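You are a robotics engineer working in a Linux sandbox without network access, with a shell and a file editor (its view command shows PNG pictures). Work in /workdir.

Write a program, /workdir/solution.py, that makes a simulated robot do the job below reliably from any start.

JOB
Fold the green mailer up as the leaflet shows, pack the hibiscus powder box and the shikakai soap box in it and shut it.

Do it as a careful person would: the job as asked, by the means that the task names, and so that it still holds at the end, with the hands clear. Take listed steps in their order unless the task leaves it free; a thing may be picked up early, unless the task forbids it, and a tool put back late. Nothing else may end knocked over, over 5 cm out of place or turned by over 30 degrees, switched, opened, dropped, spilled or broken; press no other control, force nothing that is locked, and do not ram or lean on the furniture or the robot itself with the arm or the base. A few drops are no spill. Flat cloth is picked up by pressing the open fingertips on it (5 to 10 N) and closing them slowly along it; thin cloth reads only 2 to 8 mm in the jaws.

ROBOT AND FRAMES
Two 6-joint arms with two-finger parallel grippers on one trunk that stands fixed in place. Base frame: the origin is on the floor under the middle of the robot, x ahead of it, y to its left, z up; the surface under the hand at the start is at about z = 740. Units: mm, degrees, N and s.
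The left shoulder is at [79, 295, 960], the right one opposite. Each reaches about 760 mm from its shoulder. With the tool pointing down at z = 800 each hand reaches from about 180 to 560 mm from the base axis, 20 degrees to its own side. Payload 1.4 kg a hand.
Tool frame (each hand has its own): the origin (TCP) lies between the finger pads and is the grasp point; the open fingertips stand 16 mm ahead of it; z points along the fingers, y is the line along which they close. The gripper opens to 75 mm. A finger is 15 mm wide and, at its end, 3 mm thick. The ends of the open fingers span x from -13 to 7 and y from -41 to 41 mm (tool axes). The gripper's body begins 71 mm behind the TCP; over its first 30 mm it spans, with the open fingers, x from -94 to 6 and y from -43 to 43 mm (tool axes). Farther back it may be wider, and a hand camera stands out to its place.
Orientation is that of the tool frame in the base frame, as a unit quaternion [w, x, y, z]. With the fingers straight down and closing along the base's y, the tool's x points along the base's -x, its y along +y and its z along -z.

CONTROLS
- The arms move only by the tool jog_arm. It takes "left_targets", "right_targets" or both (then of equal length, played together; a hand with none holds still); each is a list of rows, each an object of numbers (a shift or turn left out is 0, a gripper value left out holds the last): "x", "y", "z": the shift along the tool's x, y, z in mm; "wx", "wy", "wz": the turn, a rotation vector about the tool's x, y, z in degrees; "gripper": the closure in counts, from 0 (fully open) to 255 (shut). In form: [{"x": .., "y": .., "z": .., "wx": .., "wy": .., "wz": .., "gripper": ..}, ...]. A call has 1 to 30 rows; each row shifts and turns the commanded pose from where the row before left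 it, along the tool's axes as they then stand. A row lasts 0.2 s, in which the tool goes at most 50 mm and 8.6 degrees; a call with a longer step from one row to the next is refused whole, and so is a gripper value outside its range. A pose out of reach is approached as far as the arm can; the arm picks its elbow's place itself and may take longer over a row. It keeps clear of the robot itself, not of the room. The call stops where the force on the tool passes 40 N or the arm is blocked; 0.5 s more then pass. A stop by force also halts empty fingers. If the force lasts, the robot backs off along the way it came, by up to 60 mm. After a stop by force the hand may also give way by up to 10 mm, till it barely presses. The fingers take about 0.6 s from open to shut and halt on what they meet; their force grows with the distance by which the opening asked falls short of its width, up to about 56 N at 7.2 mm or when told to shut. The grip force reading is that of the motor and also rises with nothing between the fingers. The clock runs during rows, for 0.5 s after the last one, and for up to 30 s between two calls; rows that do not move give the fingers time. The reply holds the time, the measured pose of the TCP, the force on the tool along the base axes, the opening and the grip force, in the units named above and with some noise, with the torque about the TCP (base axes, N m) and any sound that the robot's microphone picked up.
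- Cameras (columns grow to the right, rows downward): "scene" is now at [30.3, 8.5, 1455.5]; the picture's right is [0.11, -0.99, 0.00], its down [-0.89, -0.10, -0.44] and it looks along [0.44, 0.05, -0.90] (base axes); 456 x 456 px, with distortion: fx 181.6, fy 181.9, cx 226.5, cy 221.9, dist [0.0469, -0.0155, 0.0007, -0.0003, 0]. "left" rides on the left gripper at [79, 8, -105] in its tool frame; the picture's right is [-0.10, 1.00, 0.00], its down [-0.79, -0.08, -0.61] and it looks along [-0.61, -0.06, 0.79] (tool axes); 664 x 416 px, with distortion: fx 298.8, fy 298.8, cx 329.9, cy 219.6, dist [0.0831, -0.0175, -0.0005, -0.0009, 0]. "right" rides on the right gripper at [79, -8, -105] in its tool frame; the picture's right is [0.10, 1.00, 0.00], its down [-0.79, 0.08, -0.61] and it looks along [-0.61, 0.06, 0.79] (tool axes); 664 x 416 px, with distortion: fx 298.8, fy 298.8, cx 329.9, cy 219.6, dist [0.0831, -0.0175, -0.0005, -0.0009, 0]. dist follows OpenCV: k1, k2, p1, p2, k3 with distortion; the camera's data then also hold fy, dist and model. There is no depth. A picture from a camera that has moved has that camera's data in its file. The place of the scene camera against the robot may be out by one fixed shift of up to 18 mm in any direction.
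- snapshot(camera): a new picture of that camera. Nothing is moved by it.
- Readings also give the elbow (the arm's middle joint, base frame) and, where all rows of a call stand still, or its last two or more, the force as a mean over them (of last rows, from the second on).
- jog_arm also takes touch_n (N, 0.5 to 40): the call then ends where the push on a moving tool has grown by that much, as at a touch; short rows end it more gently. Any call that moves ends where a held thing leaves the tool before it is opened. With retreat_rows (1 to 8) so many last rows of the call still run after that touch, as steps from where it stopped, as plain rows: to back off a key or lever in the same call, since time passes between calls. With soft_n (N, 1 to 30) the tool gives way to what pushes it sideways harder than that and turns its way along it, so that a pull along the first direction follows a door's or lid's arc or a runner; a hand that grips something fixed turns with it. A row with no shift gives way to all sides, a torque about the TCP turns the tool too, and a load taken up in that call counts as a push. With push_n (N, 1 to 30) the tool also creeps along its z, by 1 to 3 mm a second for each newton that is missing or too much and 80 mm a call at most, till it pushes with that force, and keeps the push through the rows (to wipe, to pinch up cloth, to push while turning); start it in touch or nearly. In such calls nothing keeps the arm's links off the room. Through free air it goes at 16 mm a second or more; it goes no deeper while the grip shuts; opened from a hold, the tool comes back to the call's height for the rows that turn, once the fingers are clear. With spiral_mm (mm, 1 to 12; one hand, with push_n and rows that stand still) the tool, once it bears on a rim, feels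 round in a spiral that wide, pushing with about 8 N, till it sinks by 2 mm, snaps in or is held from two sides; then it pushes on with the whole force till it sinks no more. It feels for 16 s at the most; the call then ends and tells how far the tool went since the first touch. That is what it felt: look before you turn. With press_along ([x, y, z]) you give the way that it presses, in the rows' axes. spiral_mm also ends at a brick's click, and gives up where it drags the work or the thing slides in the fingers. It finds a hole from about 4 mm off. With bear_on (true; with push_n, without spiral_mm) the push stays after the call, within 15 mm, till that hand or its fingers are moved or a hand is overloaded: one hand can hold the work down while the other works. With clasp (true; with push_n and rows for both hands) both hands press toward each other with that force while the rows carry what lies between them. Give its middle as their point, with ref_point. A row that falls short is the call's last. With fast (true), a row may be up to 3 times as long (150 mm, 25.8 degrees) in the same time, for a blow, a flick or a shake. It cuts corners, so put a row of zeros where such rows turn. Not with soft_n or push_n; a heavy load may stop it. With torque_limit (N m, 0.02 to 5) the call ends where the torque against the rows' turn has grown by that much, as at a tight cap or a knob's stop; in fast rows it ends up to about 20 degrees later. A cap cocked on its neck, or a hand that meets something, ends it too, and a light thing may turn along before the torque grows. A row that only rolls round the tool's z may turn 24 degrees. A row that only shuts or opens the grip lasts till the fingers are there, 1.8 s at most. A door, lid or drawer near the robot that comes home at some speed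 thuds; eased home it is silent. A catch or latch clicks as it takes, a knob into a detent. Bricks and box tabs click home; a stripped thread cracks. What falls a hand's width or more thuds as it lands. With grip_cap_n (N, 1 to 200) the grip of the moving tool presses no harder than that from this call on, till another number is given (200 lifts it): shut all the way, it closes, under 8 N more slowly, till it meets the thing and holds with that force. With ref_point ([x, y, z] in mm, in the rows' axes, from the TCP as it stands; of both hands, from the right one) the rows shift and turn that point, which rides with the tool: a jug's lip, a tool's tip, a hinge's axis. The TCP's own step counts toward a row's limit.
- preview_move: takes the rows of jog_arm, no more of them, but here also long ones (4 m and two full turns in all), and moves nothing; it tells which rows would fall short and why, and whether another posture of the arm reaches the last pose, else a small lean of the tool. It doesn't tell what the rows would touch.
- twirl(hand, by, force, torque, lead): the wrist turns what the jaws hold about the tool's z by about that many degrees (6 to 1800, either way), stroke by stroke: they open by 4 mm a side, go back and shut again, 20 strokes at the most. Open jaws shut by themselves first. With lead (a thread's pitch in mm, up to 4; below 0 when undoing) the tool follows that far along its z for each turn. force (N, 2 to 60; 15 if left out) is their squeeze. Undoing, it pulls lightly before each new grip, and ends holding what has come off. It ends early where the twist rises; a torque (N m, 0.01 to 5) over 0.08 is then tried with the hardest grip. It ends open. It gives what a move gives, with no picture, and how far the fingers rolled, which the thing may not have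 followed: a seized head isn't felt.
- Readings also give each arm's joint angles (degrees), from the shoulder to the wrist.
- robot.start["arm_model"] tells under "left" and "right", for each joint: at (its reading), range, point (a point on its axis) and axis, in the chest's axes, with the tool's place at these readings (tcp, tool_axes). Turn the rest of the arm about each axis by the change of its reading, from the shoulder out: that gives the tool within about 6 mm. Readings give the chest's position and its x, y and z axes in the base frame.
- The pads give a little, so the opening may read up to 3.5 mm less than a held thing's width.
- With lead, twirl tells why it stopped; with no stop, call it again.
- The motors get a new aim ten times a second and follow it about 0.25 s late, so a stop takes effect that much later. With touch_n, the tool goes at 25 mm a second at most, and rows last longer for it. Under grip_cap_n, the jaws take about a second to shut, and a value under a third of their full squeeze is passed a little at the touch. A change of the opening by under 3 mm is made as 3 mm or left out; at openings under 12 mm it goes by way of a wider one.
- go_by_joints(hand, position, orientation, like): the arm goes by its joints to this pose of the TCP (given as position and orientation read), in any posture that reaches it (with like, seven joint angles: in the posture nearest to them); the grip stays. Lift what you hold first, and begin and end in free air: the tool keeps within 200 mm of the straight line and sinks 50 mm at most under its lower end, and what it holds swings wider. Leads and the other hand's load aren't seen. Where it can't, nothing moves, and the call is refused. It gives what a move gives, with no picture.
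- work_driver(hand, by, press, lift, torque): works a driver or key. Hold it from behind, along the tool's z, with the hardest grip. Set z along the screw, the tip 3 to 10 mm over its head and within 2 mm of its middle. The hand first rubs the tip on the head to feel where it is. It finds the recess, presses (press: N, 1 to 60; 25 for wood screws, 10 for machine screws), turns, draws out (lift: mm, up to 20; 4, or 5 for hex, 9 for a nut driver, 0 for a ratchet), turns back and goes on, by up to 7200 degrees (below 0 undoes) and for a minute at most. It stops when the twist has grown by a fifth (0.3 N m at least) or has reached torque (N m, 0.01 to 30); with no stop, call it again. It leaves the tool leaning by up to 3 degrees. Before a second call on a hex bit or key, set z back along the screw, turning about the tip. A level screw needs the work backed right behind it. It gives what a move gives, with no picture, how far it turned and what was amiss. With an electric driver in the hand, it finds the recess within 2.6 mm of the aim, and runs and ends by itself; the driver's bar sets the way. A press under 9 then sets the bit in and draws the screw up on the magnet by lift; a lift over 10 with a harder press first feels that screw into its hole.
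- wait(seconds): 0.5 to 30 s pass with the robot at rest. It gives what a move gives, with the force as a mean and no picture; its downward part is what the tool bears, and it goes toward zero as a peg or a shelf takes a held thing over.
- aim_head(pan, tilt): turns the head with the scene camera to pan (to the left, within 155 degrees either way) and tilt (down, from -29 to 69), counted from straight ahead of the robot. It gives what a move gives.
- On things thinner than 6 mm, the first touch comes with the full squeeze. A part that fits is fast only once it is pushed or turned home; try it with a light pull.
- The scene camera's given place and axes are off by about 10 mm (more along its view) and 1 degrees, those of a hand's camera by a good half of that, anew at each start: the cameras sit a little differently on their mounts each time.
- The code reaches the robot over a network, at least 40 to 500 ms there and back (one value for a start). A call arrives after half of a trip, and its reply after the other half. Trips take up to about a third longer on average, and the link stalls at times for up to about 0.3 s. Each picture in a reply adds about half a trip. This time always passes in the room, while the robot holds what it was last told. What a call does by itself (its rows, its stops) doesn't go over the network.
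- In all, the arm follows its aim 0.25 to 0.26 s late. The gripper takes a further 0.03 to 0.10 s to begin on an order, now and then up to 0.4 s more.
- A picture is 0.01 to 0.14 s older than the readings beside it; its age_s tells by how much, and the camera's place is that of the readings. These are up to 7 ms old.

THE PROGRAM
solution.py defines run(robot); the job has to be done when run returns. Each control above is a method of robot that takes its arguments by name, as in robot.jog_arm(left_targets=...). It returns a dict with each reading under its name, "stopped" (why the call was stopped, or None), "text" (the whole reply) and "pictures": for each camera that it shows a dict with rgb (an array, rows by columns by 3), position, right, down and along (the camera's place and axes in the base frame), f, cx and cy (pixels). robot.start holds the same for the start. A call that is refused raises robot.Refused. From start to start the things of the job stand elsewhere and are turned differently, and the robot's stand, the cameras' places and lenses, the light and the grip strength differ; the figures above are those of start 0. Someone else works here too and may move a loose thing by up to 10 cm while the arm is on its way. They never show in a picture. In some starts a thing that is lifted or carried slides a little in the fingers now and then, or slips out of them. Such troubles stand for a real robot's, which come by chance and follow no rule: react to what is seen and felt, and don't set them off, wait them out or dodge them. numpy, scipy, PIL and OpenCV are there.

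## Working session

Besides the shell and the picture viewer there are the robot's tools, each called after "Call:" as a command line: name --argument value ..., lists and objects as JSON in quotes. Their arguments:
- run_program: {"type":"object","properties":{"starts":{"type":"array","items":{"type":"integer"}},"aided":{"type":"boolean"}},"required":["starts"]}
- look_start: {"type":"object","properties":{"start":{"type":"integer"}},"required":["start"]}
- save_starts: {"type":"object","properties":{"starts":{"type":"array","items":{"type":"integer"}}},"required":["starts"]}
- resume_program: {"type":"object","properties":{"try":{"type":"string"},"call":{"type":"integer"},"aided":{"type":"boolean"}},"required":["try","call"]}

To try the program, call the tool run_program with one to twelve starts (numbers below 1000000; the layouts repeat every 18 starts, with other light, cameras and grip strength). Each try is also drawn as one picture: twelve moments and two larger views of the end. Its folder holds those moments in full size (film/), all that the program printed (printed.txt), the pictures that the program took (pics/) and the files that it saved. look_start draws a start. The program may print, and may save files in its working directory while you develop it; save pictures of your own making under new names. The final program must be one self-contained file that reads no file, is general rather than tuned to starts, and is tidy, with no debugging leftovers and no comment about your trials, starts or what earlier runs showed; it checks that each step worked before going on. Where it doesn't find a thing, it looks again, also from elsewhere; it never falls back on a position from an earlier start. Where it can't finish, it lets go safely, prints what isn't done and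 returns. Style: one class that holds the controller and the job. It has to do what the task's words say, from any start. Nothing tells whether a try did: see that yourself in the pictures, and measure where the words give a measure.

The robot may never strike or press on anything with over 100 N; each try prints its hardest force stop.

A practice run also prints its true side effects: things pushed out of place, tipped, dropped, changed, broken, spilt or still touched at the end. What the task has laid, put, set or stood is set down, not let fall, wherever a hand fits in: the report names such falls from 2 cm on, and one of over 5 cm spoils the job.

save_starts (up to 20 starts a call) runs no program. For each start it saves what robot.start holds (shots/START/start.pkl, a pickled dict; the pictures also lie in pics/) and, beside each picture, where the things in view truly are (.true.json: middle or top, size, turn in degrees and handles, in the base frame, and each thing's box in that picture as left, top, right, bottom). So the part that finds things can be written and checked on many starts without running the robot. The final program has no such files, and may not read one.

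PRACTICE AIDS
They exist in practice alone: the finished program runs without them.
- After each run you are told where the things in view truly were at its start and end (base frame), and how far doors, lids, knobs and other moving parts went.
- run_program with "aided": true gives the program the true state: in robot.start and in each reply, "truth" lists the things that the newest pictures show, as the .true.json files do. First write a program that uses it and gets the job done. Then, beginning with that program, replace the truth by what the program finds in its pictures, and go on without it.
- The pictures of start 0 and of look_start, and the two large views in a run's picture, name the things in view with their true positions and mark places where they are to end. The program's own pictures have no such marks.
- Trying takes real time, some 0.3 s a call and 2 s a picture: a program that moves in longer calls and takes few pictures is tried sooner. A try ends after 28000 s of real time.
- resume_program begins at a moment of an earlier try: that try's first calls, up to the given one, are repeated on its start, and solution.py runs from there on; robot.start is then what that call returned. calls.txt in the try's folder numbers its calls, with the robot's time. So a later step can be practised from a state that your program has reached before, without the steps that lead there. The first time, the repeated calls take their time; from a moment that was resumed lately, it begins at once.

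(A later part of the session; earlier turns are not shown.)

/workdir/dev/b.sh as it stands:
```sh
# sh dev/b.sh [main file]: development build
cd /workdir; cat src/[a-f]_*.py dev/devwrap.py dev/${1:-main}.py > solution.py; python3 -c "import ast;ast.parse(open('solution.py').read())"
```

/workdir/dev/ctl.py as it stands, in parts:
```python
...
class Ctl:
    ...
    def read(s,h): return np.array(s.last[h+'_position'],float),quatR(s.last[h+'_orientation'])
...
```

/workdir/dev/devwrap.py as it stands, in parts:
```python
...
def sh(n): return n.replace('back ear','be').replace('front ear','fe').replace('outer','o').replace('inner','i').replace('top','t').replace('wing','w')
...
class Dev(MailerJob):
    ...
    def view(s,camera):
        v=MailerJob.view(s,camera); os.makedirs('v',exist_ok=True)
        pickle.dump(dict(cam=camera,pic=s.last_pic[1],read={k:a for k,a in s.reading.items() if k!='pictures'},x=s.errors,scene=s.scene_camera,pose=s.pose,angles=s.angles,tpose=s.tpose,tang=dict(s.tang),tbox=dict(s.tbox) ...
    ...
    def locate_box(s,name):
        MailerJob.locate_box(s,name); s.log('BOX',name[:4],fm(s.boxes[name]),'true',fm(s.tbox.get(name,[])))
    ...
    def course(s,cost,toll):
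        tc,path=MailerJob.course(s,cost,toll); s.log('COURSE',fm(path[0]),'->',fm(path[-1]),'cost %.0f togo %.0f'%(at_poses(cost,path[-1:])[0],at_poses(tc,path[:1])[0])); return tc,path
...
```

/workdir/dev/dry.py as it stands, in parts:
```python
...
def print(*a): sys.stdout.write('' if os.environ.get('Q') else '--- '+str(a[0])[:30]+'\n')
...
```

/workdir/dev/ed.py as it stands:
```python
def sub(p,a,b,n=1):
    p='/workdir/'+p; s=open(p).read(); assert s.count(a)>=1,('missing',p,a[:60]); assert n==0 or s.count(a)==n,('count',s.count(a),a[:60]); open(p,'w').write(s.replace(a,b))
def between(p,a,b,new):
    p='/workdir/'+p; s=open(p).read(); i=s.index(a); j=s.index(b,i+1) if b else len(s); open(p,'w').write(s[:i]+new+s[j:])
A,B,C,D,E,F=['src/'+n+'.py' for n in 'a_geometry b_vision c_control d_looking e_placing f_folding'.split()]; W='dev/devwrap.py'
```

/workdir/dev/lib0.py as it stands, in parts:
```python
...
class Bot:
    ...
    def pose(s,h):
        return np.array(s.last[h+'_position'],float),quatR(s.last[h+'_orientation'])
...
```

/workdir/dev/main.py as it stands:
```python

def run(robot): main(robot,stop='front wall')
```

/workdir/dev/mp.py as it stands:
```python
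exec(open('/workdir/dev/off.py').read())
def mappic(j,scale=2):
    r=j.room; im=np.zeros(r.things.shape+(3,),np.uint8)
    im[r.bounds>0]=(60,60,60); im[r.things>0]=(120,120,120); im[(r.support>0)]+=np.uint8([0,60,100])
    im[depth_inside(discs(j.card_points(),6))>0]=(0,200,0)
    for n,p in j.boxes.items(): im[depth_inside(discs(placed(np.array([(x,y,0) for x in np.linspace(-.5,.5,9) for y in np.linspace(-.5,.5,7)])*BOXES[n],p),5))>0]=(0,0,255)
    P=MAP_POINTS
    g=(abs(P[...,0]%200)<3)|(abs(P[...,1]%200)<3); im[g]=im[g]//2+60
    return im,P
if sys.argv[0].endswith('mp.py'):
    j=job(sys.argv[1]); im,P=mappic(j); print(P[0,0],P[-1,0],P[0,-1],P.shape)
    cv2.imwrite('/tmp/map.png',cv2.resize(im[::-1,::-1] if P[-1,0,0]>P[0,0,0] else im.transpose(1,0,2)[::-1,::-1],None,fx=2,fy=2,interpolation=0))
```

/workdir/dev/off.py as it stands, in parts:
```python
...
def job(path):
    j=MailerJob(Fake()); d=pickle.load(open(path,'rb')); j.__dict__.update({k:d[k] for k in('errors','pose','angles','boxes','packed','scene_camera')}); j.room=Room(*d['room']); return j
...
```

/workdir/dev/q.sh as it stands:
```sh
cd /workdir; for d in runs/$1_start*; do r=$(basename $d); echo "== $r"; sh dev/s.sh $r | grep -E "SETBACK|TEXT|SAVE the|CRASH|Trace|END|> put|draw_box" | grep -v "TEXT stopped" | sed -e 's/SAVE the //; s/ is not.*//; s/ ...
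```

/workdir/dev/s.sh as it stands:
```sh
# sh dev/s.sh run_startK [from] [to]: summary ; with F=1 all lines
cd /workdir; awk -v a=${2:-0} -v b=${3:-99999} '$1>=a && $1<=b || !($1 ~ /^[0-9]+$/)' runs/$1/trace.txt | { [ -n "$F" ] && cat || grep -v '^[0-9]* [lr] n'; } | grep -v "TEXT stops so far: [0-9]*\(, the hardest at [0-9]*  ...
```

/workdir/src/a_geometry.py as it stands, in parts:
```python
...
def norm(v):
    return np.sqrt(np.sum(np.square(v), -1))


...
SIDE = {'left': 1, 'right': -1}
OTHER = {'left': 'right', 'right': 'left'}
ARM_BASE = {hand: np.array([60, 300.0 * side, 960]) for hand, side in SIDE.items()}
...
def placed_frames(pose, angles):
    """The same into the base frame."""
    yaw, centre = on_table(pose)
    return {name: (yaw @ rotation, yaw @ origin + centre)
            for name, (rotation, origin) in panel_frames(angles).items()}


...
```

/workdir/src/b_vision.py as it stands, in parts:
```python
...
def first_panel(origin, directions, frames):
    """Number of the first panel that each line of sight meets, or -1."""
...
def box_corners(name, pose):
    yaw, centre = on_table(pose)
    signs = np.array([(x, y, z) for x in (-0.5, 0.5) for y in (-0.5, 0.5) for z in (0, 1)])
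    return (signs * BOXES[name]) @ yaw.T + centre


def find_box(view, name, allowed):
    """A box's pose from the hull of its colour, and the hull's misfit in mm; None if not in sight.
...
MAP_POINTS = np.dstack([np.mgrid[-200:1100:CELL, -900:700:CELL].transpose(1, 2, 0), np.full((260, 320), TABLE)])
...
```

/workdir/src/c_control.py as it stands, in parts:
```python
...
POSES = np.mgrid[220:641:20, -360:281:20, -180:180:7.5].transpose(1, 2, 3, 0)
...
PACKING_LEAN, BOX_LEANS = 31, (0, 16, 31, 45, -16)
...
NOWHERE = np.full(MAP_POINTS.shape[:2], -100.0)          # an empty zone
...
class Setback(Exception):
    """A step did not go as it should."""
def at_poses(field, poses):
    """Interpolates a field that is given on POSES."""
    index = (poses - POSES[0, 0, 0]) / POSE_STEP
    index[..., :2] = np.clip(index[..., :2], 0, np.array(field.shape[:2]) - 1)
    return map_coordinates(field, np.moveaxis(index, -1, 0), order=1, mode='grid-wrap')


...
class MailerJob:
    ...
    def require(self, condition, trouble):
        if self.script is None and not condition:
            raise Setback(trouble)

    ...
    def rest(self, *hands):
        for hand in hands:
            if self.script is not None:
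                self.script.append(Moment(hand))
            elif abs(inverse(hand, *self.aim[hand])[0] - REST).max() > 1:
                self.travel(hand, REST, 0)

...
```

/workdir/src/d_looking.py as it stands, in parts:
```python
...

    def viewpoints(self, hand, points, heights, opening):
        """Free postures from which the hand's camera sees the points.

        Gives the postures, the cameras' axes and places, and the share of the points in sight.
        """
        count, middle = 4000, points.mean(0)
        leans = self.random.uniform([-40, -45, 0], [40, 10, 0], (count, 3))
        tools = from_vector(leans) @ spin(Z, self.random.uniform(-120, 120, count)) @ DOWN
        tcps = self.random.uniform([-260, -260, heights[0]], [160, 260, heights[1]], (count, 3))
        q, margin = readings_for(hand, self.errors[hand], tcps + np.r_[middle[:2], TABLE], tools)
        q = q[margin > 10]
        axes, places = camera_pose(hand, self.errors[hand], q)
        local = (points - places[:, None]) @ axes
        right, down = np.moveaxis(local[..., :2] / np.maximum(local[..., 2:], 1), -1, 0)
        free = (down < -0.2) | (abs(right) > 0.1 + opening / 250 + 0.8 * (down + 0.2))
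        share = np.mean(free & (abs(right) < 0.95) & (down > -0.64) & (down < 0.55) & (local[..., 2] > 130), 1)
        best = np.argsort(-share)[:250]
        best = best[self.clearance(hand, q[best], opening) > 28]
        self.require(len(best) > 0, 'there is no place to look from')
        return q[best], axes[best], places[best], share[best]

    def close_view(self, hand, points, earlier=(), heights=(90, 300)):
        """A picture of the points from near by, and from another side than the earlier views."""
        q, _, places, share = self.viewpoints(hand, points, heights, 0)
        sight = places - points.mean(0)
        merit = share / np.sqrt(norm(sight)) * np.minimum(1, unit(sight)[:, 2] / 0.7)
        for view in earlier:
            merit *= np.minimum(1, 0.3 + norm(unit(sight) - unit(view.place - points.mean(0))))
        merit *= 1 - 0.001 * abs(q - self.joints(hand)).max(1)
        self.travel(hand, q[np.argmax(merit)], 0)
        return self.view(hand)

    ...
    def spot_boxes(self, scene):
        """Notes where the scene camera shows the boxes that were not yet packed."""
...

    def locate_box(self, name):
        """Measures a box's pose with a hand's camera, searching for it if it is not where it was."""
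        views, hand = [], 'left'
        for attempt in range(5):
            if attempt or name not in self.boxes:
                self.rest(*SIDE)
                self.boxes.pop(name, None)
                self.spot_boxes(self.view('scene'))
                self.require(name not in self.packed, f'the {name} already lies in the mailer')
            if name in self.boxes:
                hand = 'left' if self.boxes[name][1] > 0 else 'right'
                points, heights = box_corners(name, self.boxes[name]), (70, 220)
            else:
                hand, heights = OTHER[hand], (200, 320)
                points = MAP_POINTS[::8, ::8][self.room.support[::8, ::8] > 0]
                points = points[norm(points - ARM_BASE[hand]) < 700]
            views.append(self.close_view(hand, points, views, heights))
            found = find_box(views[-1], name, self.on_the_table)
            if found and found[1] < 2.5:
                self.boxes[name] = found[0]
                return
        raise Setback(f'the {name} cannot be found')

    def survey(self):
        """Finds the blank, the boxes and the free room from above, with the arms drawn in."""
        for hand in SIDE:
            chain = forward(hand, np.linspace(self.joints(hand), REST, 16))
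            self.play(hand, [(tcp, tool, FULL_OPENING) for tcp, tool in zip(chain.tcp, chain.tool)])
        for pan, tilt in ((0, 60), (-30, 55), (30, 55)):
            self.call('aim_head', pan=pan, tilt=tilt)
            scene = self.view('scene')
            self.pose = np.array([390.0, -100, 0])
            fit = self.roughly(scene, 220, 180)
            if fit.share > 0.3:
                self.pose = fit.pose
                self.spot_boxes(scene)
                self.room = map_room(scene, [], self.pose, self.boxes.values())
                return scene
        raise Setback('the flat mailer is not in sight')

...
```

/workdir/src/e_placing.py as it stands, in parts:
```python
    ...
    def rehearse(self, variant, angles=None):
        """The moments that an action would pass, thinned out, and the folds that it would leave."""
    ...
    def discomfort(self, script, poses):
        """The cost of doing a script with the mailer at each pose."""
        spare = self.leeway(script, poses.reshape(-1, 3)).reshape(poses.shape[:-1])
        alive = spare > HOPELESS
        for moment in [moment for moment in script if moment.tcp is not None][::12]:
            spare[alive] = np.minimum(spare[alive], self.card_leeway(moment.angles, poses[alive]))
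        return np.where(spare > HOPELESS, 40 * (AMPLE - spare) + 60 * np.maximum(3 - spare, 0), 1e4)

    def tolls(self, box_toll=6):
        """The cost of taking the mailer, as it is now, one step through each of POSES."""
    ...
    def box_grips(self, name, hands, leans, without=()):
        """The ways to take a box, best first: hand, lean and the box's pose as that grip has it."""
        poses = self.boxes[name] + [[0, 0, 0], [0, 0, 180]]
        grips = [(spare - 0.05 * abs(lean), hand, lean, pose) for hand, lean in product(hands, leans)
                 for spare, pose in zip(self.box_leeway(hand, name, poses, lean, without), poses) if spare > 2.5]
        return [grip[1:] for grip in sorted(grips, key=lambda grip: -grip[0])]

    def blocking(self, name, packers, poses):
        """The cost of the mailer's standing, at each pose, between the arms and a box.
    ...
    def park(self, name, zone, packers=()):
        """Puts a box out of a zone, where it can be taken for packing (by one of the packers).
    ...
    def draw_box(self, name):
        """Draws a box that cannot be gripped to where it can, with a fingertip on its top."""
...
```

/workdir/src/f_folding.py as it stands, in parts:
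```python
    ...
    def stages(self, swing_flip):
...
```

```bash
cd /workdir; cat > /tmp/e1.py <<'EOF'
exec(open('/workdir/dev/ed.py').read())
sub(D,'''    def viewpoints(self, hand, points, heights, opening):
        """Free postures from which the hand's camera sees the points.
''','''    def viewpoints(self, hand, points, heights, opening, screens=None):
        """Free postures from which the hand's camera sees the points; screens are panels that may hide them.
''')
sub(D,'''        share = np.mean(free & (abs(right) < 0.95) & (down > -0.64) & (down < 0.55) & (local[..., 2] > 130), 1)
''','''        free &= (abs(right) < 0.95) & (down > -0.64) & (down < 0.55) & (local[..., 2] > 130)
        if screens:
            free &= np.transpose([first_panel(point, places - point, screens) < 0 for point in points])
        share = np.mean(free, 1)**(3 if screens else 1)
''')
sub(D,'''    def close_view(self, hand, points, earlier=(), heights=(90, 300)):''','''    def close_view(self, hand, points, earlier=(), heights=(90, 300), screens=None):''')
sub(D,'''self.viewpoints(hand, points, heights, 0)''','''self.viewpoints(hand, points, heights, 0, screens)''')
between(D,'''    def locate_box(self, name):''','''    def survey(self):''','''    def locate_box(self, name):
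        """Measures a box's pose with a hand's camera, searching for it if it is not where it was."""
        views, screens = [], placed_frames(self.pose, self.angles)
        for attempt, searching in enumerate((False, False, False, True, True, False, False)):
            if attempt or name not in self.boxes:
                self.rest(*SIDE)
                self.spot_boxes(self.view('scene'))
                self.require(name not in self.packed, f'the {name} already lies in the mailer')
            if searching or name not in self.boxes:
                hand, heights = list(SIDE)[attempt % 2], (200, 320)
                points = MAP_POINTS[::12, ::12][self.room.support[::12, ::12] > 0]
                points = points[norm(points - ARM_BASE[hand]) < 750]
            else:
                hand, heights = 'left' if self.boxes[name][1] > 0 else 'right', (70, 240)
                hand = OTHER[hand] if attempt in (2, 6) and abs(self.boxes[name][1]) < 250 else hand
                points = box_corners(name, self.boxes[name])
                points += 0.3 * (points - points.mean(0)) * [1, 1, 0]
            views.append(self.close_view(hand, points, views, heights, screens))
            found = find_box(views[-1], name, self.on_the_table)
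            if found and found[1] < (8 if searching or name not in self.boxes else 2.5):
                self.boxes[name] = found[0]
                if found[1] < 2.5:
                    return
        self.boxes.pop(name, None)
        raise Setback(f'the {name} cannot be found')

''')
EOF
python3 /tmp/e1.py; sed -n '/^def box_corners/,/^def find_box/p' src/b_vision.py
cat > /tmp/t1.py <<'EOF'
exec(open('/workdir/dev/mp.py').read())
for f in ('runs/087_start25/state_556.pkl','runs/087_start22/state_737.pkl','runs/087_start22/state_679.pkl'):
    j=job(f); print(f,j.pose,j.boxes,j.packed); j.clicked={'R','L'}
    S=j.stages(1)
    for st in S:
        if 'packed' in st.title and not st.done():
            t=time.time()
            scripts=[j.rehearse(v)[0] for v in st.variants]
            def costs(poses): return [j.discomfort(s,poses)+j.blocking(v.box,[v.worker],poses) for s,v in zip(scripts,st.variants)]
            here=np.ravel(costs(j.pose[None])); F=costs(POSES); tc,path=j.course(np.min(F,0),j.tolls())
            print(st.title,'here',here,'->',path[-1],len(path),[at_poses(x,path[-1:]) for x in F],'togo',at_poses(tc,path[:1]),'%.1fs'%(time.time()-t))
            n=st.variants[0].box
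            print('  blocking',j.blocking(n,(),j.pose),'grips',[(h,l) for h,l,p in j.box_grips(n,SIDE,BOX_LEANS)],'w/o mailer',[(h,l) for h,l,p in j.box_grips(n,SIDE,BOX_LEANS,['mailer'])])
            p=j.course(j.blocking(n,(),POSES),j.tolls(150))[1]; print('  make way',p[-1],len(p))
            pts=box_corners(n,j.boxes[n]); pts+=0.3*(pts-pts.mean(0))*[1,1,0]
            for h in SIDE:
                t=time.time(); q,a,pl,sh=j.viewpoints(h,pts,(70,240),0,placed_frames(j.pose,j.angles)); print('  view',h,len(q),(sh==1).sum(),sh.max(),'%.1fs'%(time.time()-t))
EOF
python3 /tmp/t1.py
```

```text
def box_corners(name, pose):
    yaw, centre = on_table(pose)
    signs = np.array([(x, y, z) for x in (-0.5, 0.5) for y in (-0.5, 0.5) for z in (0, 1)])
    return (signs * BOXES[name]) @ yaw.T + centre


def find_box(view, name, allowed):
runs/087_start25/state_556.pkl [487.6 -58.1 -75. ] {'shikakai soap box': array([ 277.9, -480.1,   99.2]), 'hibiscus powder box': array([ 680.7, -125.3,   21.6])} set()
the hibiscus powder box is not packed here [11004.3  1078.4] -> [400.  20. -75.] 5 [array([200.]), array([200.])] togo [235.2] 7.2s
  blocking 1004.2968221317722 grips [] w/o mailer [('right', 45)]
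  make way [420.    0.  -52.5] 4
  view left 89 5 1.0 0.0s
  view right 95 19 1.0 0.0s
the shikakai soap box is not packed here [200.   35.2] -> [480.  -40.  -82.5] 2 [array([200.]), array([0.])] togo [10.4] 8.6s
  blocking 200.0 grips [('right', 31), ('right', 45), ('right', 16)] w/o mailer [('right', 31), ('right', 45), ('right', 16)]
  make way [487.6 -58.1 -75. ] 1
  view left 1 1 1.0 0.0s
  view right 44 40 1.0 0.1s
runs/087_start22/state_737.pkl [ 429.8 -140.5  270.6] {'shikakai soap box': array([ 636.1, -167.4,   20.9])} {'hibiscus powder box'}
the shikakai soap box is not packed here [823.2 623.2] -> [ 360.  -100.   247.5] 4 [array([356.1]), array([0.])] togo [29.5] 8.2s
  blocking 823.156140696488 grips [] w/o mailer [('right', 31), ('right', 45)]
  make way [360.  -80.  262.5] 4
  view left 136 14 1.0 0.0s
  view right 48 10 1.0 0.1s
runs/087_start22/state_679.pkl [ 425.3 -140.3  270.3] {'shikakai soap box': array([ 636.1, -167.4,   20.9]), 'hibiscus powder box': array([615. , 199.7, 142.7])} set()
the hibiscus powder box is not packed here [10000.   200.] -> [ 380.  -100.   262.5] 3 [array([0.]), array([200.])] togo [24.4] 6.7s
  blocking 200.0 grips [('left', 45), ('left', 31)] w/o mailer [('left', 45), ('left', 31)]
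  make way [ 425.3 -140.3  270.3] 1
  view left 90 63 1.0 0.1s
  view right 135 39 1.0 0.0s
the shikakai soap box is not packed here [774.8 574.8] -> [ 360.  -100.   247.5] 4 [array([331.7]), array([0.])] togo [29.1] 6.9s
  blocking 774.7754852637913 grips [] w/o mailer [('right', 31), ('right', 45)]
  make way [360. -80. 255.] 4
  view left 150 10 1.0 0.0s
  view right 34 11 1.0 0.0s
```

```bash
cd /workdir; cat > /tmp/t2.py <<'EOF'
exec(open('/workdir/dev/mp.py').read())
def mock(j):
    j.locate_box=lambda n:None; j.look=lambda *a:None
    j.transfer=lambda n,g,d:print('   transfer',n,g,d.args[2])
    j.pull=lambda h,w,f:print('   pull',h,w[1].place,w[2].place)
    j.take_front=lambda h,x,t:print('   take',h,x); j.play=lambda *a,**k:None; j.check_card=lambda h:None; j.let_go=lambda h:None
for f,n in (('runs/087_start25/state_556.pkl','hibiscus powder box'),('runs/087_start22/state_737.pkl','shikakai soap box'),('runs/087_start22/state_679.pkl','hibiscus powder box'),('runs/087_start22/state_110.pkl','hibiscus powder box'),('runs/087_start22/state_110.pkl','shikakai soap box'),('runs/087_start25/state_51.pkl','hibiscus powder box')):
    j=job(f); mock(j); print(f,j.pose,j.boxes[n])
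    for i in range(3):
        t=time.time(); 
        try: r=j.park(n,NOWHERE,['right'])
        except Setback as e: r=e
        print('  park',r,j.pose,j.boxes[n],'%.1fs'%(time.time()-t))
    j=job(f); mock(j); t=time.time(); j.draw_box(n); print('  draw',j.boxes[n],[(h,l) for h,l,p in j.box_grips(n,SIDE,BOX_LEANS)],'%.1fs'%(time.time()-t))
EOF
python3 /tmp/t2.py
```

```text
runs/087_start25/state_556.pkl [487.6 -58.1 -75. ] [ 680.7 -125.3   21.6]
   take left -28
  park True [420.    0.  -52.5] [ 680.7 -125.3   21.6] 2.0s
   transfer hibiscus powder box ('right', 45, array([ 680.7, -125.3,   21.6])) [ 620. -140.   40.]
  park True [420.    0.  -52.5] [ 680.7 -125.3   21.6] 0.3s
   transfer hibiscus powder box ('right', 45, array([ 680.7, -125.3,   21.6])) [ 620. -140.   40.]
  park True [420.    0.  -52.5] [ 680.7 -125.3   21.6] 0.3sTraceback (most recent call last):
  File "/tmp/t2.py", line 14, in <module>
    j=job(f); mock(j); t=time.time(); j.draw_box(n); print('  draw',j.boxes[n],[(h,l) for h,l,p in j.box_grips(n,SIDE,BOX_LEANS)],'%.1fs'%(time.time()-t))
                                      ~~~~~~~~~~^^^
  File "<string>", line 1878, in draw_box
Setback: the hibiscus powder box cannot be reached
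```

```bash
cd /workdir; sed -i 's/    j=job(f); mock(j); t=time.time(); j.draw_box(n); print/    j=job(f); mock(j); t=time.time()\n    try: j.draw_box(n)\n    except Setback as e: print(e)\n    print/; s/for i in range(3)/for i in range(2)/' /tmp/t2.py; python3 /tmp/t2.py
```

```text
runs/087_start25/state_556.pkl [487.6 -58.1 -75. ] [ 680.7 -125.3   21.6]
   take left -28
  park True [420.    0.  -52.5] [ 680.7 -125.3   21.6] 2.1s
   transfer hibiscus powder box ('right', 45, array([ 680.7, -125.3,   21.6])) [ 620. -140.   40.]
  park True [420.    0.  -52.5] [ 680.7 -125.3   21.6] 0.3s
the hibiscus powder box cannot be reached
  draw [ 680.7 -125.3   21.6] [] 2.2s
runs/087_start22/state_737.pkl [ 429.8 -140.5  270.6] [ 636.1 -167.4   20.9]
   take right 28
  park True [360.  -80.  262.5] [ 636.1 -167.4   20.9] 2.7s
   transfer shikakai soap box ('right', 31, array([ 636.1, -167.4,   20.9])) [ 640. -160.   20.]
  park True [360.  -80.  262.5] [ 636.1 -167.4   20.9] 0.5s
the shikakai soap box cannot be reached
  draw [ 636.1 -167.4   20.9] [] 2.3s
runs/087_start22/state_679.pkl [ 425.3 -140.3  270.3] [615.  199.7 142.7]
   transfer hibiscus powder box ('left', 45, array([615. , 199.7, 322.7])) [ 500.   80. -100.]
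  park True [ 425.3 -140.3  270.3] [615.  199.7 142.7] 0.3s
   transfer hibiscus powder box ('left', 45, array([615. , 199.7, 322.7])) [ 500.   80. -100.]
  park True [ 425.3 -140.3  270.3] [615.  199.7 142.7] 0.4s
   pull left [-338.8  191.7   18. ] [-339.   161.7   18. ]
  draw [585.  199.7 142.7] [('left', 31), ('left', 45), ('left', 16)] 0.6s
runs/087_start22/state_110.pkl [341.8 -22.3 138.2] [607.9 115.6  64.9]
   pull left [-106.6 -280.1   18. ] [ -61.9 -240.1   18. ]
  park True [341.8 -22.3 138.2] [547.9 115.6  64.9] 0.7s
   transfer hibiscus powder box ('right', 45, array([547.9, 115.6,  64.9])) [ 620. -180.   40.]
  park True [341.8 -22.3 138.2] [547.9 115.6  64.9] 0.3s
   pull left [-106.6 -280.1   18. ] [ -61.9 -240.1   18. ]
  draw [547.9 115.6  64.9] [('right', 45)] 0.6s
runs/087_start22/state_110.pkl [341.8 -22.3 138.2] [569.6 -17.   16.8]
   take left 28
  park True [280.  -80.  112.5] [569.6 -17.   16.8] 2.8s
   transfer shikakai soap box ('right', 31, array([569.6, -17. ,  16.8])) [560. -20.   0.]
  park True [280.  -80.  112.5] [569.6 -17.   16.8] 0.6s
   pull right [-166.3 -155.7   18. ] [-164.6 -125.7   18. ]
  draw [548.4 -38.2  16.8] [('right', 31), ('right', 45), ('left', 45)] 0.6s
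runs/087_start25/state_51.pkl [ 296.3  -96.9 -144.9] [ 593.8 -140.7   90.9]
   pull right [-218.  207.   18.] [-193.5  189.8   18. ]
  park True [ 296.3  -96.9 -144.9] [ 563.8 -140.7   90.9] 0.7s
   transfer hibiscus powder box ('right', 31, array([ 563.8, -140.7,   90.9])) [ 580. -120.  -20.]
  park True [ 296.3  -96.9 -144.9] [ 563.8 -140.7   90.9] 0.5s
   pull right [-218.  207.   18.] [-193.5  189.8   18. ]
  draw [ 563.8 -140.7   90.9] [('right', 31), ('right', -16), ('right', 0), ('right', 45)] 0.6s
```

```bash
cd /workdir; printf '\ndef run(robot): main(robot)\n' > dev/main.py; sh dev/b.sh
```

```text
(no output)
```

Call:
run_program --starts '[58,59,61,65]' --aided true

```text
start 58: the program ran to its end; ended at 2619 s after 1124 calls; force stops 0; side effects: none; picture: runs/089_start58/film.png
truly, at the start (base frame, mm): green mailer middle [387.0, -168.0, 741.0], turned 95.0 degrees; hibiscus powder box middle [606.0, 119.0, 749.0], turned 63.0 degrees; green mailer inside top [383.0, -168.0, 743.0], turned 95.0 degrees; shikakai soap box middle [569.0, -11.0, 749.0], turned 15.0 degrees; green mailer back wall middle [299.0, -175.0, 741.0], turned to -0.0 degrees (shut 90.0, open 0.0); green mailer lid middle [213.0, -182.0, 741.0], turned to -0.0 degrees (shut 90.0, open 0.0); green mailer right back ear middle [292.0, -60.0, 741.0], turned to 0.0 degrees (shut 90.0, open 0.0); green mailer right lid wing middle [205.0, -77.0, 741.0], turned to 0.0 degrees (shut 90.0, open 0.0); green mailer left back ear middle [310.0, -289.0, 741.0], turned to 0.0 degrees (shut 90.0, open 0.0); green mailer right outer wall middle [377.0, -43.0, 741.0], turned to -0.0 degrees (shut 90.0, open 0.0); green mailer left lid wing middle [222.0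, -287.0, 741.0], turned to 0.0 degrees (shut 90.0, open 0.0); green mailer left outer wall middle [397.0, -292.0, 741.0], turned to -0.0 degrees (shut 90.0, open 0.0); green mailer right wall top middle [374.0, -8.0, 741.0], turned to 0.0 degrees (shut 90.0, open 0.0); green mailer front wall middle [475.0, -161.0, 741.0], turned to 0.0 degrees (shut 90.0, open 0.0); green mailer left wall top middle [400.0, -327.0, 741.0], turned to 0.0 degrees (shut 90.0, open 0.0); green mailer right inner wall middle [372.0, 26.0, 741.0], turned to 0.0 degrees (shut 90.0, open 0.0)
truly, at the end (base frame, mm): green mailer left wall top middle [405.0, 77.0, 805.0], turned to 80.7 degrees (shut 90.0, open 0.0); green mailer left front ear middle [375.0, 66.0, 772.0], turned to 89.5 degrees (shut 90.0, open 0.0); green mailer left outer wall middle [404.0, 80.0, 773.0], turned to 89.6 degrees (shut 90.0, open 0.0); green mailer left inner wall middle [407.0, 73.0, 775.0], turned to 98.6 degrees (shut 90.0, open 0.0); green mailer left lid wing middle [409.0, 68.0, 779.0], turned to 93.4 degrees (shut 90.0, open 0.0); green mailer right wall top middle [468.0, -92.0, 805.0], turned to 73.9 degrees (shut 90.0, open 0.0); green mailer front wall middle [383.0, -27.0, 773.0], turned to 89.2 degrees (shut 90.0, open 0.0); green mailer tuck flap middle [386.0, -26.0, 772.0], turned to 88.4 degrees (shut 90.0, open 0.0); green mailer right outer wall middle [469.0, -95.0, 773.0], turned to 89.8 degrees (shut 90.0, open 0.0); green mailer right lid wing middle [465.0, -83.0, 779.0], turned to 92.5 degrees (shut 90.0, open 0.0); green mailer right inner wall middle [466.0, -89.0, 775.0], turned to 105.2 degrees (shut 90.0, open 0.0); green mailer lid middle [437.0, -7.0, 802.0], turned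 to 91.2 degrees (shut 90.0, open 0.0); folded uniform shorts middle [-28.0, -492.0, 763.0], turned -135.0 degrees; uniform shorts middle [193.0, -619.0, 767.0], its own corners (two of the hem, then the upper outer ends) [[220.0, -641.0, 746.0], [230.0, -648.0, 753.0], [161.0, -671.0, 745.0], [114.0, -564.0, 747.0]], the middle of its top edge [79.0, -647.0, 749.0], 34% lying open; folded uniform shorts middle [-43.0, -489.0, 747.0], turned -136.0 degrees; washing tray middle [182.0, -628.0, 762.0], turned -135.0 degrees
truly, parts that move: green mailer back wall turns from 90 (shut) to 0 (open) degrees: -0 at the start, -0.2 to 92.4 on the way, 91.2 at the end; green mailer lid turns from 90 (shut) to 0 (open) degrees: -0 at the start, -2.3 to 91.2 on the way, 91.2 at the end; green mailer right back ear turns from 90 (shut) to 0 (open) degrees: 0 at the start, -12.6 to 145.8 on the way, 89.5 at the end; green mailer right lid wing turns from 90 (shut) to 0 (open) degrees: 0 at the start, -0.2 to 155.1 on the way, 92.5 at the end; green mailer left back ear turns from 90 (shut) to 0 (open) degrees: 0 at the start, -12.6 to 150.1 on the way, 89.5 at the end; green mailer right outer wall turns from 90 (shut) to 0 (open) degrees: -0 at the start, -0.3 to 90.4 on the way, 89.8 at the end; green mailer left lid wing turns from 90 (shut) to 0 (open) degrees: 0 at the start, 0 to 156.3 on the way, 93.4 at the end; green mailer left outer wall turns from 90 (shut) to 0 (open) degrees: -0 at the start, -4.5 to 90.4 on the way, 89.6 at the end

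start 59: the program ran to its end; ended at 1320 s after 727 calls; force stops 1, the hardest at 40 N; side effects: none; picture: runs/089_start59/film.png
truly, at the start (base frame, mm): green mailer middle [382.0, -173.0, 741.0], turned 140.0 degrees; hibiscus powder box middle [564.0, 13.0, 749.0], turned 111.0 degrees; green mailer inside top [379.0, -177.0, 743.0], turned 140.0 degrees; shikakai soap box middle [405.0, 106.0, 749.0], turned -162.0 degrees; green mailer back wall middle [325.0, -241.0, 741.0], turned to -0.0 degrees (shut 90.0, open 0.0); green mailer left back ear middle [415.0, -314.0, 741.0], turned to 0.0 degrees (shut 90.0, open 0.0); green mailer lid middle [270.0, -307.0, 741.0], turned to -0.0 degrees (shut 90.0, open 0.0); green mailer left lid wing middle [351.0, -375.0, 741.0], turned to 0.0 degrees (shut 90.0, open 0.0); green mailer left outer wall middle [478.0, -254.0, 741.0], turned to -0.0 degrees (shut 90.0, open 0.0); green mailer right back ear middle [238.0, -166.0, 741.0], turned to 0.0 degrees (shut 90.0, open 0.0); green mailer right lid wing middle [189.0, -240.0, 741.0], turned to 0.0 degrees (shut 90.0, open 0.0); green mailer left wall top middle [505.0, -276.0, 741.0], turned to 0.0 degrees (shut 90.0, open 0.0); green mailer right outer wall middle [286.0, -93.0, 741.0], turned to -0.0 degrees (shut 90.0, open 0.0); green mailer front wall middle [438.0, -106.0, 741.0], turned to 0.0 degrees (shut 90.0, open 0.0); green mailer right inner wall middle [233.0, -49.0, 741.0], turned to 0.0 degrees (shut 90.0, open 0.0); green mailer tuck flap middle [217.0, -371.0, 741.0], turned to -0.0 degrees (shut 90.0, open 0.0)
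truly, at the end (base frame, mm): green mailer middle [334.0, -136.0, 742.0], turned -90.0 degrees; hibiscus powder box middle [303.0, -446.0, 749.0], turned 101.0 degrees; green mailer inside top [338.0, -135.0, 743.0], turned -90.0 degrees; shikakai soap box middle [226.0, -360.0, 749.0], turned -59.0 degrees; green mailer right front ear middle [273.0, -251.0, 771.0], turned to -8.5 degrees (shut 90.0, open 0.0); green mailer front wall middle [276.0, -136.0, 773.0], turned to 86.8 degrees (shut 90.0, open 0.0); green mailer right wall top middle [335.0, -295.0, 742.0], turned to -0.0 degrees (shut 90.0, open 0.0); green mailer right outer wall middle [335.0, -261.0, 742.0], turned to 0.1 degrees (shut 90.0, open 0.0); green mailer right inner wall middle [335.0, -330.0, 742.0], turned to 0.0 degrees (shut 90.0, open 0.0); green mailer right back ear middle [421.0, -250.0, 742.0], turned to 0.2 degrees (shut 90.0, open 0.0); green mailer left front ear middle [272.0, -21.0, 771.0], turned to -8.5 degrees (shut 90.0, open 0.0); green mailer back wall middle [422.0, -135.0, 742.0], turned to -0.0 degrees (shut 90.0, open 0.0); green mailer left inner wall middle [333.0, 59.0, 742.0], turned to 0.3 degrees (shut 90.0, open 0.0); green mailer left wall top middle [333.0, 24.0, 742.0], turned to 0.1 degrees (shut 90.0, open 0.0); green mailer right lid wing middle [509.0, -240.0, 742.0], turned to 0.2 degrees (shut 90.0, open 0.0); green mailer left outer wall middle [334.0, -11.0, 742.0], turned to 0.2 degrees (shut 90.0, open 0.0)
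truly, parts that move: green mailer back wall turns from 90 (shut) to 0 (open) degrees: -0 at the start, -0.2 to 1.4 on the way, -0 at the end; green mailer left back ear turns from 90 (shut) to 0 (open) degrees: 0 at the start, 0 to 0.2 on the way, 0.2 at the end; green mailer lid turns from 90 (shut) to 0 (open) degrees: -0 at the start, -0.2 to 0.2 on the way, -0 at the end; green mailer left lid wing turns from 90 (shut) to 0 (open) degrees: 0 at the start, 0 to 30.4 on the way, 12.5 at the end; green mailer left outer wall turns from 90 (shut) to 0 (open) degrees: -0 at the start, -0.2 to 0.2 on the way, 0.2 at the end; green mailer right back ear turns from 90 (shut) to 0 (open) degrees: 0 at the start, 0 to 0.2 on the way, 0.2 at the end; green mailer right lid wing turns from 90 (shut) to 0 (open) degrees: 0 at the start, 0 to 0.3 on the way, 0.2 at the end; green mailer left wall top turns from 90 (shut) to 0 (open) degrees: 0 at the start, -0.4 to 0.2 on the way, 0.1 at the end
Not finished (there is no free way for the arm): the back wall is not up; the right ears are not in; the left ears are not in; the right side is not locked; the left side is not locked; the hibiscus powder box is not packed; the shikakai soap box is not packed; the right wing is not in; the left wing is not in; the lid is not shut

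start 61: the program ran to its end; ended at 1652 s after 747 calls; force stops 0; side effects: none; picture: runs/089_start61/film.png
truly, at the start (base frame, mm): green mailer middle [287.0, -96.0, 741.0], turned -145.0 degrees; hibiscus powder box middle [584.0, -135.0, 749.0], turned 93.0 degrees; green mailer inside top [289.0, -99.0, 743.0], turned -145.0 degrees; shikakai soap box middle [493.0, 98.0, 749.0], turned -2.0 degrees; green mailer back wall middle [337.0, -168.0, 741.0], turned to -0.0 degrees (shut 90.0, open 0.0); green mailer right back ear middle [243.0, -233.0, 741.0], turned to 0.0 degrees (shut 90.0, open 0.0); green mailer right outer wall middle [184.0, -168.0, 741.0], turned to -0.0 degrees (shut 90.0, open 0.0); green mailer lid middle [387.0, -239.0, 741.0], turned to -0.0 degrees (shut 90.0, open 0.0); green mailer right lid wing middle [301.0, -299.0, 741.0], turned to 0.0 degrees (shut 90.0, open 0.0); green mailer front wall middle [236.0, -24.0, 741.0], turned to 0.0 degrees (shut 90.0, open 0.0); green mailer left back ear middle [431.0, -101.0, 741.0], turned to 0.0 degrees (shut 90.0, open 0.0); green mailer left outer wall middle [389.0, -24.0, 741.0], turned to -0.0 degrees (shut 90.0, open 0.0); green mailer left lid wing middle [473.0, -178.0, 741.0], turned to 0.0 degrees (shut 90.0, open 0.0); green mailer left wall top middle [417.0, -4.0, 741.0], turned to 0.0 degrees (shut 90.0, open 0.0); green mailer left front ear middle [331.0, 41.0, 741.0], turned to -0.0 degrees (shut 90.0, open 0.0); green mailer tuck flap middle [435.0, -306.0, 741.0], turned to -0.0 degrees (shut 90.0, open 0.0)
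truly, at the end (base frame, mm): green mailer middle [433.0, -110.0, 741.0], turned -98.0 degrees; hibiscus powder box middle [626.0, 100.0, 749.0], turned 179.0 degrees; green mailer inside top [437.0, -110.0, 743.0], turned -98.0 degrees; shikakai soap box middle [571.0, 284.0, 749.0], turned 70.0 degrees; green mailer right front ear middle [389.0, -193.0, 773.0], turned to 94.2 degrees (shut 90.0, open 0.0); green mailer right lid wing middle [509.0, -226.0, 855.0], turned to 0.5 degrees (shut 90.0, open 0.0); green mailer right inner wall middle [407.0, -302.0, 742.0], turned to 0.1 degrees (shut 90.0, open 0.0); green mailer right wall top middle [412.0, -268.0, 742.0], turned to -0.2 degrees (shut 90.0, open 0.0); green mailer front wall middle [376.0, -102.0, 773.0], turned to 87.7 degrees (shut 90.0, open 0.0); green mailer right outer wall middle [417.0, -234.0, 742.0], turned to 0.2 degrees (shut 90.0, open 0.0); green mailer right back ear middle [462.0, -207.0, 778.0], turned to 84.6 degrees (shut 90.0, open 0.0); green mailer tuck flap middle [547.0, -125.0, 934.0], turned to 0.2 degrees (shut 90.0, open 0.0); green mailer lid middle [523.0, -122.0, 854.0], turned to -0.1 degrees (shut 90.0, open 0.0); green mailer back wall middle [498.0, -118.0, 772.0], turned to 73.2 degrees (shut 90.0, open 0.0); green mailer left front ear middle [412.0, -20.0, 773.0], turned to 98.5 degrees (shut 90.0, open 0.0); green mailer left inner wall middle [459.0, 83.0, 742.0], turned to -0.0 degrees (shut 90.0, open 0.0)
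truly, parts that move: green mailer back wall turns from 90 (shut) to 0 (open) degrees: -0 at the start, -0.3 to 84 on the way, 73.2 at the end; green mailer right back ear turns from 90 (shut) to 0 (open) degrees: 0 at the start, -10.9 to 142.6 on the way, 84.6 at the end; green mailer right outer wall turns from 90 (shut) to 0 (open) degrees: -0 at the start, -0.5 to 0.6 on the way, 0.2 at the end; green mailer lid turns from 90 (shut) to 0 (open) degrees: -0 at the start, -0.1 to 10.9 on the way, -0.1 at the end; green mailer right lid wing turns from 90 (shut) to 0 (open) degrees: 0 at the start, 0 to 1.2 on the way, 0.5 at the end; green mailer front wall turns from 90 (shut) to 0 (open) degrees: 0 at the start, -0.1 to 146 on the way, 87.7 at the end; green mailer left back ear turns from 90 (shut) to 0 (open) degrees: 0 at the start, -10.9 to 43 on the way, 23 at the end; green mailer left outer wall turns from 90 (shut) to 0 (open) degrees: -0 at the start, -0.1 to 0.3 on the way, 0 at the end
Not finished (it did not hold): the left ears are not in; the right side is not locked; the left side is not locked; the hibiscus powder box is not packed; the shikakai soap box is not packed; the right wing is not in; the left wing is not in; the lid is not shut

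start 65: the program ran to its end; ended at 2321 s after 986 calls; force stops 0; side effects: none; picture: runs/089_start65/film.png
truly, at the start (base frame, mm): green mailer middle [461.0, -266.0, 741.0], turned 95.0 degrees; hibiscus powder box middle [598.0, 135.0, 749.0], turned -169.0 degrees; green mailer inside top [457.0, -267.0, 743.0], turned 95.0 degrees; shikakai soap box middle [588.0, -36.0, 749.0], turned -136.0 degrees; green mailer lid middle [287.0, -281.0, 741.0], turned to -0.0 degrees (shut 90.0, open 0.0); green mailer back wall middle [373.0, -274.0, 741.0], turned to -0.0 degrees (shut 90.0, open 0.0); green mailer right lid wing middle [278.0, -176.0, 741.0], turned to 0.0 degrees (shut 90.0, open 0.0); green mailer right back ear middle [365.0, -159.0, 741.0], turned to 0.0 degrees (shut 90.0, open 0.0); green mailer tuck flap middle [204.0, -287.0, 741.0], turned to 0.0 degrees (shut 90.0, open 0.0); green mailer left lid wing middle [295.0, -386.0, 741.0], turned to 0.0 degrees (shut 90.0, open 0.0); green mailer left back ear middle [384.0, -388.0, 741.0], turned to 0.0 degrees (shut 90.0, open 0.0); green mailer right outer wall middle [450.0, -142.0, 741.0], turned to -0.0 degrees (shut 90.0, open 0.0); green mailer right wall top middle [448.0, -107.0, 741.0], turned to 0.0 degrees (shut 90.0, open 0.0); green mailer right inner wall middle [445.0, -73.0, 741.0], turned to 0.0 degrees (shut 90.0, open 0.0); green mailer left outer wall middle [471.0, -391.0, 741.0], turned to -0.0 degrees (shut 90.0, open 0.0); green mailer front wall middle [548.0, -259.0, 741.0], turned to 0.0 degrees (shut 90.0, open 0.0)
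truly, at the end (base frame, mm): green mailer middle [516.0, -11.0, 741.0], turned -104.0 degrees; hibiscus powder box middle [283.0, -160.0, 749.0], turned 100.0 degrees; green mailer inside top [519.0, -12.0, 743.0], turned -104.0 degrees; shikakai soap box middle [734.0, -207.0, 749.0], turned -179.0 degrees; green mailer right wall top middle [484.0, -140.0, 795.0], turned to 35.4 degrees (shut 90.0, open 0.0); green mailer right inner wall middle [491.0, -112.0, 808.0], turned to 73.9 degrees (shut 90.0, open 0.0); folded uniform shorts middle [43.0, -492.0, 763.0], turned -135.0 degrees; green mailer right front ear middle [462.0, -91.0, 773.0], turned to 89.5 degrees (shut 90.0, open 0.0); green mailer right lid wing middle [562.0, -131.0, 859.0], turned to 0.2 degrees (shut 90.0, open 0.0); green mailer right outer wall middle [489.0, -121.0, 766.0], turned to 51.9 degrees (shut 90.0, open 0.0); green mailer left front ear middle [504.0, 81.0, 773.0], turned to 96.0 degrees (shut 90.0, open 0.0); green mailer right back ear middle [529.0, -109.0, 775.0], turned to 86.1 degrees (shut 90.0, open 0.0); uniform shorts middle [263.0, -619.0, 767.0], its own corners (two of the hem, then the upper outer ends) [[290.0, -641.0, 746.0], [301.0, -648.0, 753.0], [232.0, -671.0, 745.0], [184.0, -564.0, 747.0]], the middle of its top edge [150.0, -647.0, 749.0], 34% lying open; green mailer front wall middle [459.0, 2.0, 773.0], turned to 87.1 degrees (shut 90.0, open 0.0); washing tray middle [253.0, -628.0, 762.0], turned -135.0 degrees
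truly, parts that move: green mailer lid turns from 90 (shut) to 0 (open) degrees: -0 at the start, -0.2 to 12.4 on the way, -0.2 at the end; green mailer back wall turns from 90 (shut) to 0 (open) degrees: -0 at the start, -0.1 to 92.4 on the way, 81.7 at the end; green mailer right lid wing turns from 90 (shut) to 0 (open) degrees: 0 at the start, 0 to 0.9 on the way, 0.2 at the end; green mailer right back ear turns from 90 (shut) to 0 (open) degrees: 0 at the start, -11.4 to 144.5 on the way, 86.1 at the end; green mailer tuck flap turns from 90 (shut) to 0 (open) degrees: 0 at the start, 0 to 0.3 on the way, 0.1 at the end; green mailer left lid wing turns from 90 (shut) to 0 (open) degrees: 0 at the start, -0.9 to 30.6 on the way, 3.7 at the end; green mailer left back ear turns from 90 (shut) to 0 (open) degrees: 0 at the start, -11.4 to 145.1 on the way, 85.6 at the end; green mailer right outer wall turns from 90 (shut) to 0 (open) degrees: -0 at the start, -0.4 to 90.5 on the way, 51.9 at the end
Not finished (stopped in row 7 (right hand): the arm was blocked; the commanded pose is now the measured one): the right side is not locked; the left side is not locked; the hibiscus powder box is not packed; the shikakai soap box is not packed; the right wing is not in; the left wing is not in; the lid is not shut
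```

```bash
cd /workdir; sh dev/q.sh 089; sh dev/s.sh 089_start61 300 520 | cut -c1-150
```

```text
== 089_start58
113 front wall;125 > put right shikakai 620,-200,-20;230 lid;235 > draw_box hibiscus;257 > put right hibiscus 320,-400,-60;268 SETBACK the shikakai was moved;289 > put right shikakai 500,-400,-40;337 back wall;351 > put right hibiscus 260,-360,-100;418 right ears;470 left ears;521 right side;521 back wall leans t1173 real745;533 > put right shikakai 260,-100,80;656 SETBACK stopped in row 7 (right hand): the arm was blocked;703 left side;741 SETBACK stopped in row 7 (left hand): the held thing left the tool;823 hibiscus;854 shikakai;884 right wing;945 left wing;1000 SETBACK stopped in row 2 (left hand): the held thing left the tool;1040 lid;1124 END real1861;
== 089_start59
40 front wall;55 > put left hibiscus 540,100,40;71 > put right shikakai 620,-120,20;114 SETBACK the hibiscus was moved;135 > put right hibiscus 260,-480,-100;186 SETBACK stopped in row 6 (right hand): the force on the tool passed its limit at 40 N ;507 lid;521 > put right shikakai 360,-400,-100;568 back wall;580 > put right shikakai 220,-360,-60;585 SETBACK there is no free way for the arm;607 > put right hibiscus 300,-460,-80;635 SETBACK there is no free way for the arm;646 SETBACK there is no free way for the arm;657 SETBACK there is no free way for the arm;668 SETBACK there is no free way for the arm;679 SETBACK there is no free way for the arm;700 > put right shikakai 440,100,160;700 SETBACK there is no free way for the arm;700 > put right shikakai 221,-362,301;717 SETBACK there is no free way for the arm;727 END real821;
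== 089_start61
51 front wall;63 > put left shikakai 560,240,60;82 > draw_box hibiscus;94 > draw_box hibiscus;114 > put left hibiscus 620,140,-20;122 SETBACK the mailer was moved;151 TEXT right hand out of reach, approached as far as the arm can: row 8 (row 8: the arm would meet the robot;239 lid;279 back wall;292 > put left hibiscus 640,160,-20;346 right ears;351 > draw_box hibiscus;359 SETBACK stopped in row 4 (left hand): the arm was blocked (hand on something outside);382 > put left hibiscus 640,100,0;405 > draw_box shikakai;450 left ears;747 END real1142;
== 089_start65
40 front wall;54 > put right shikakai 660,-260,0;150 lid;164 > put left hibiscus 620,180,-40;183 SETBACK the shikakai;233 back wall;296 right ears;350 left ears;364 > put left hibiscus 280,-160,-80;406 right side;406 back wall leans t894 real636;549 SETBACK stopped in row 7 (right hand): the arm was blocked;669 SETBACK stopped in row 7 (right hand): the arm was blocked;715 SETBACK stopped in row 1 (right hand): the arm was blocked;860 SETBACK stopped in row 7 (right hand): the arm was blocked;972 SETBACK stopped in row 7 (right hand): the arm was blocked;986 END real1885;
311 LOOK 0.79 5s 343,-103,-106 mv3.7,-12.0,0.1 f=87 feR=-8 feL=-7/-10 wL=10
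311 PREP back wall is n 343,-103,-106 -1 left leeway 10 44s
311 SAVE prepared t591 real386
312 > hold_down
321 LOOK 0.81 6s 344,-103,-106 mv-4.1,-13.8,0.3 f=87 feR=-9 feL=-9 wL=10
331 > hold_down
346 LOOK 0.87 5s 343,-103,-106 mv-3.7,-13.4,-0.3 f=87 b=84 feR=-9 feL=-9 wL=0/2
346 SAVE the right ears are not in t687 real454
347 COURSE 343,-103,-106 -> 480,40,-105 cost 0 togo 68
347 > park hibiscus powder box
349 BOX hibi 645,163,159 true 629,161,749,159,0
351 > make_way hibiscus powder box
351 > draw_box hibiscus powder box
359 TEXT stopped in row 4 (left hand): the arm was blocked (hand on something outside); the commanded pose is now the measured one
359 SETBACK stopped in row 4 (left hand): the arm was blocked (hand on something outside); the commanded pose is now the measured one
359 > recover
367 LOOK 0.87 4s 344,-102,-106 mv5.2,-14.3,0.2 f=87 b=84 feR=-10 feL=-10 wL=0/2
368 COURSE 344,-102,-106 -> 480,40,-105 cost 0 togo 68
368 > park hibiscus powder box
370 BOX hibi 632,164,-20 true 617,162,749,160,0
372 > pick left hibiscus powder box 632,164,-20
382 > put left hibiscus powder box 640,100,0
387 COURSE 344,-102,-106 -> 480,40,-105 cost 0 togo 68
387 > carry
401 LOOK 0.71 4s 473,41,-105 mv5.6,-13.0,-0.7 f=87 b=77 feR=-0/-10 feL=-9 wL=0/2
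401 > park shikakai soap box
403 BOX shik 587,286,71 true 571,284,749,70,0
405 > make_way shikakai soap box
405 > draw_box shikakai soap box
405 > recover
411 LOOK 0.92 4s 475,38,-106 mv3.2,-15.5,-0.4 f=87 b=77 feR=-10 feL=-10 wL=0/2
412 PREP right ears are 475,38,-106 1 right leeway 14 1s
412 SAVE prepared t801 real526
413 > hold_front
425 LOOK 0.94 7s 472,40,-105 mv4.2,-11.8,-0.5 f=88 b=77 feR=-9 feL=-9 wL=0/2
425 > push_ear back
435 > push_ear front
450 LOOK 0.90 7s 472,39,-106 mv4.0,-12.8,-0.3 f=88 b=68 beR=85 feR=94 feL=-9 wL=0/2
450 SAVE the left ears are not in t910 real612
451 COURSE 472,39,-106 -> 440,-120,-98 cost 0 togo 70
451 > carry
465 LOOK 0.93 4s 441,-117,-97 mv2.1,-13.7,-0.6 f=87 b=69 beR=84 feR=94 feL=-9 wL=0/2
465 PREP left ears are  441,-117,-97 -1 left leeway 14 20s
465 SAVE prepared t940 real632
466 > hold_front
479 LOOK 0.87 6s 442,-116,-97 mv-1.6,-14.9,0.8 f=88 b=69 beR=85 feR=96 feL=-9 wL=0/2
479 > push_ear back
489 > push_ear front
504 LOOK 0.95 4s 442,-115,-97 mv-2.4,-13.4,0.7 f=87 b=72 beR=85 feR=96 beL=14 feL=91 wL=0/2
505 PREP left ears are  442,-115,-97 -1 left leeway 14 1s
505 SAVE prepared t1041 real699
506 > hold_front
519 LOOK 0.93 7s 440,-116,-97 mv-1.7,-12.6,0.7 f=89 b=72 beR=85 feR=95 beL=13 feL=91 wL=0/2
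519 > push_ear back
```

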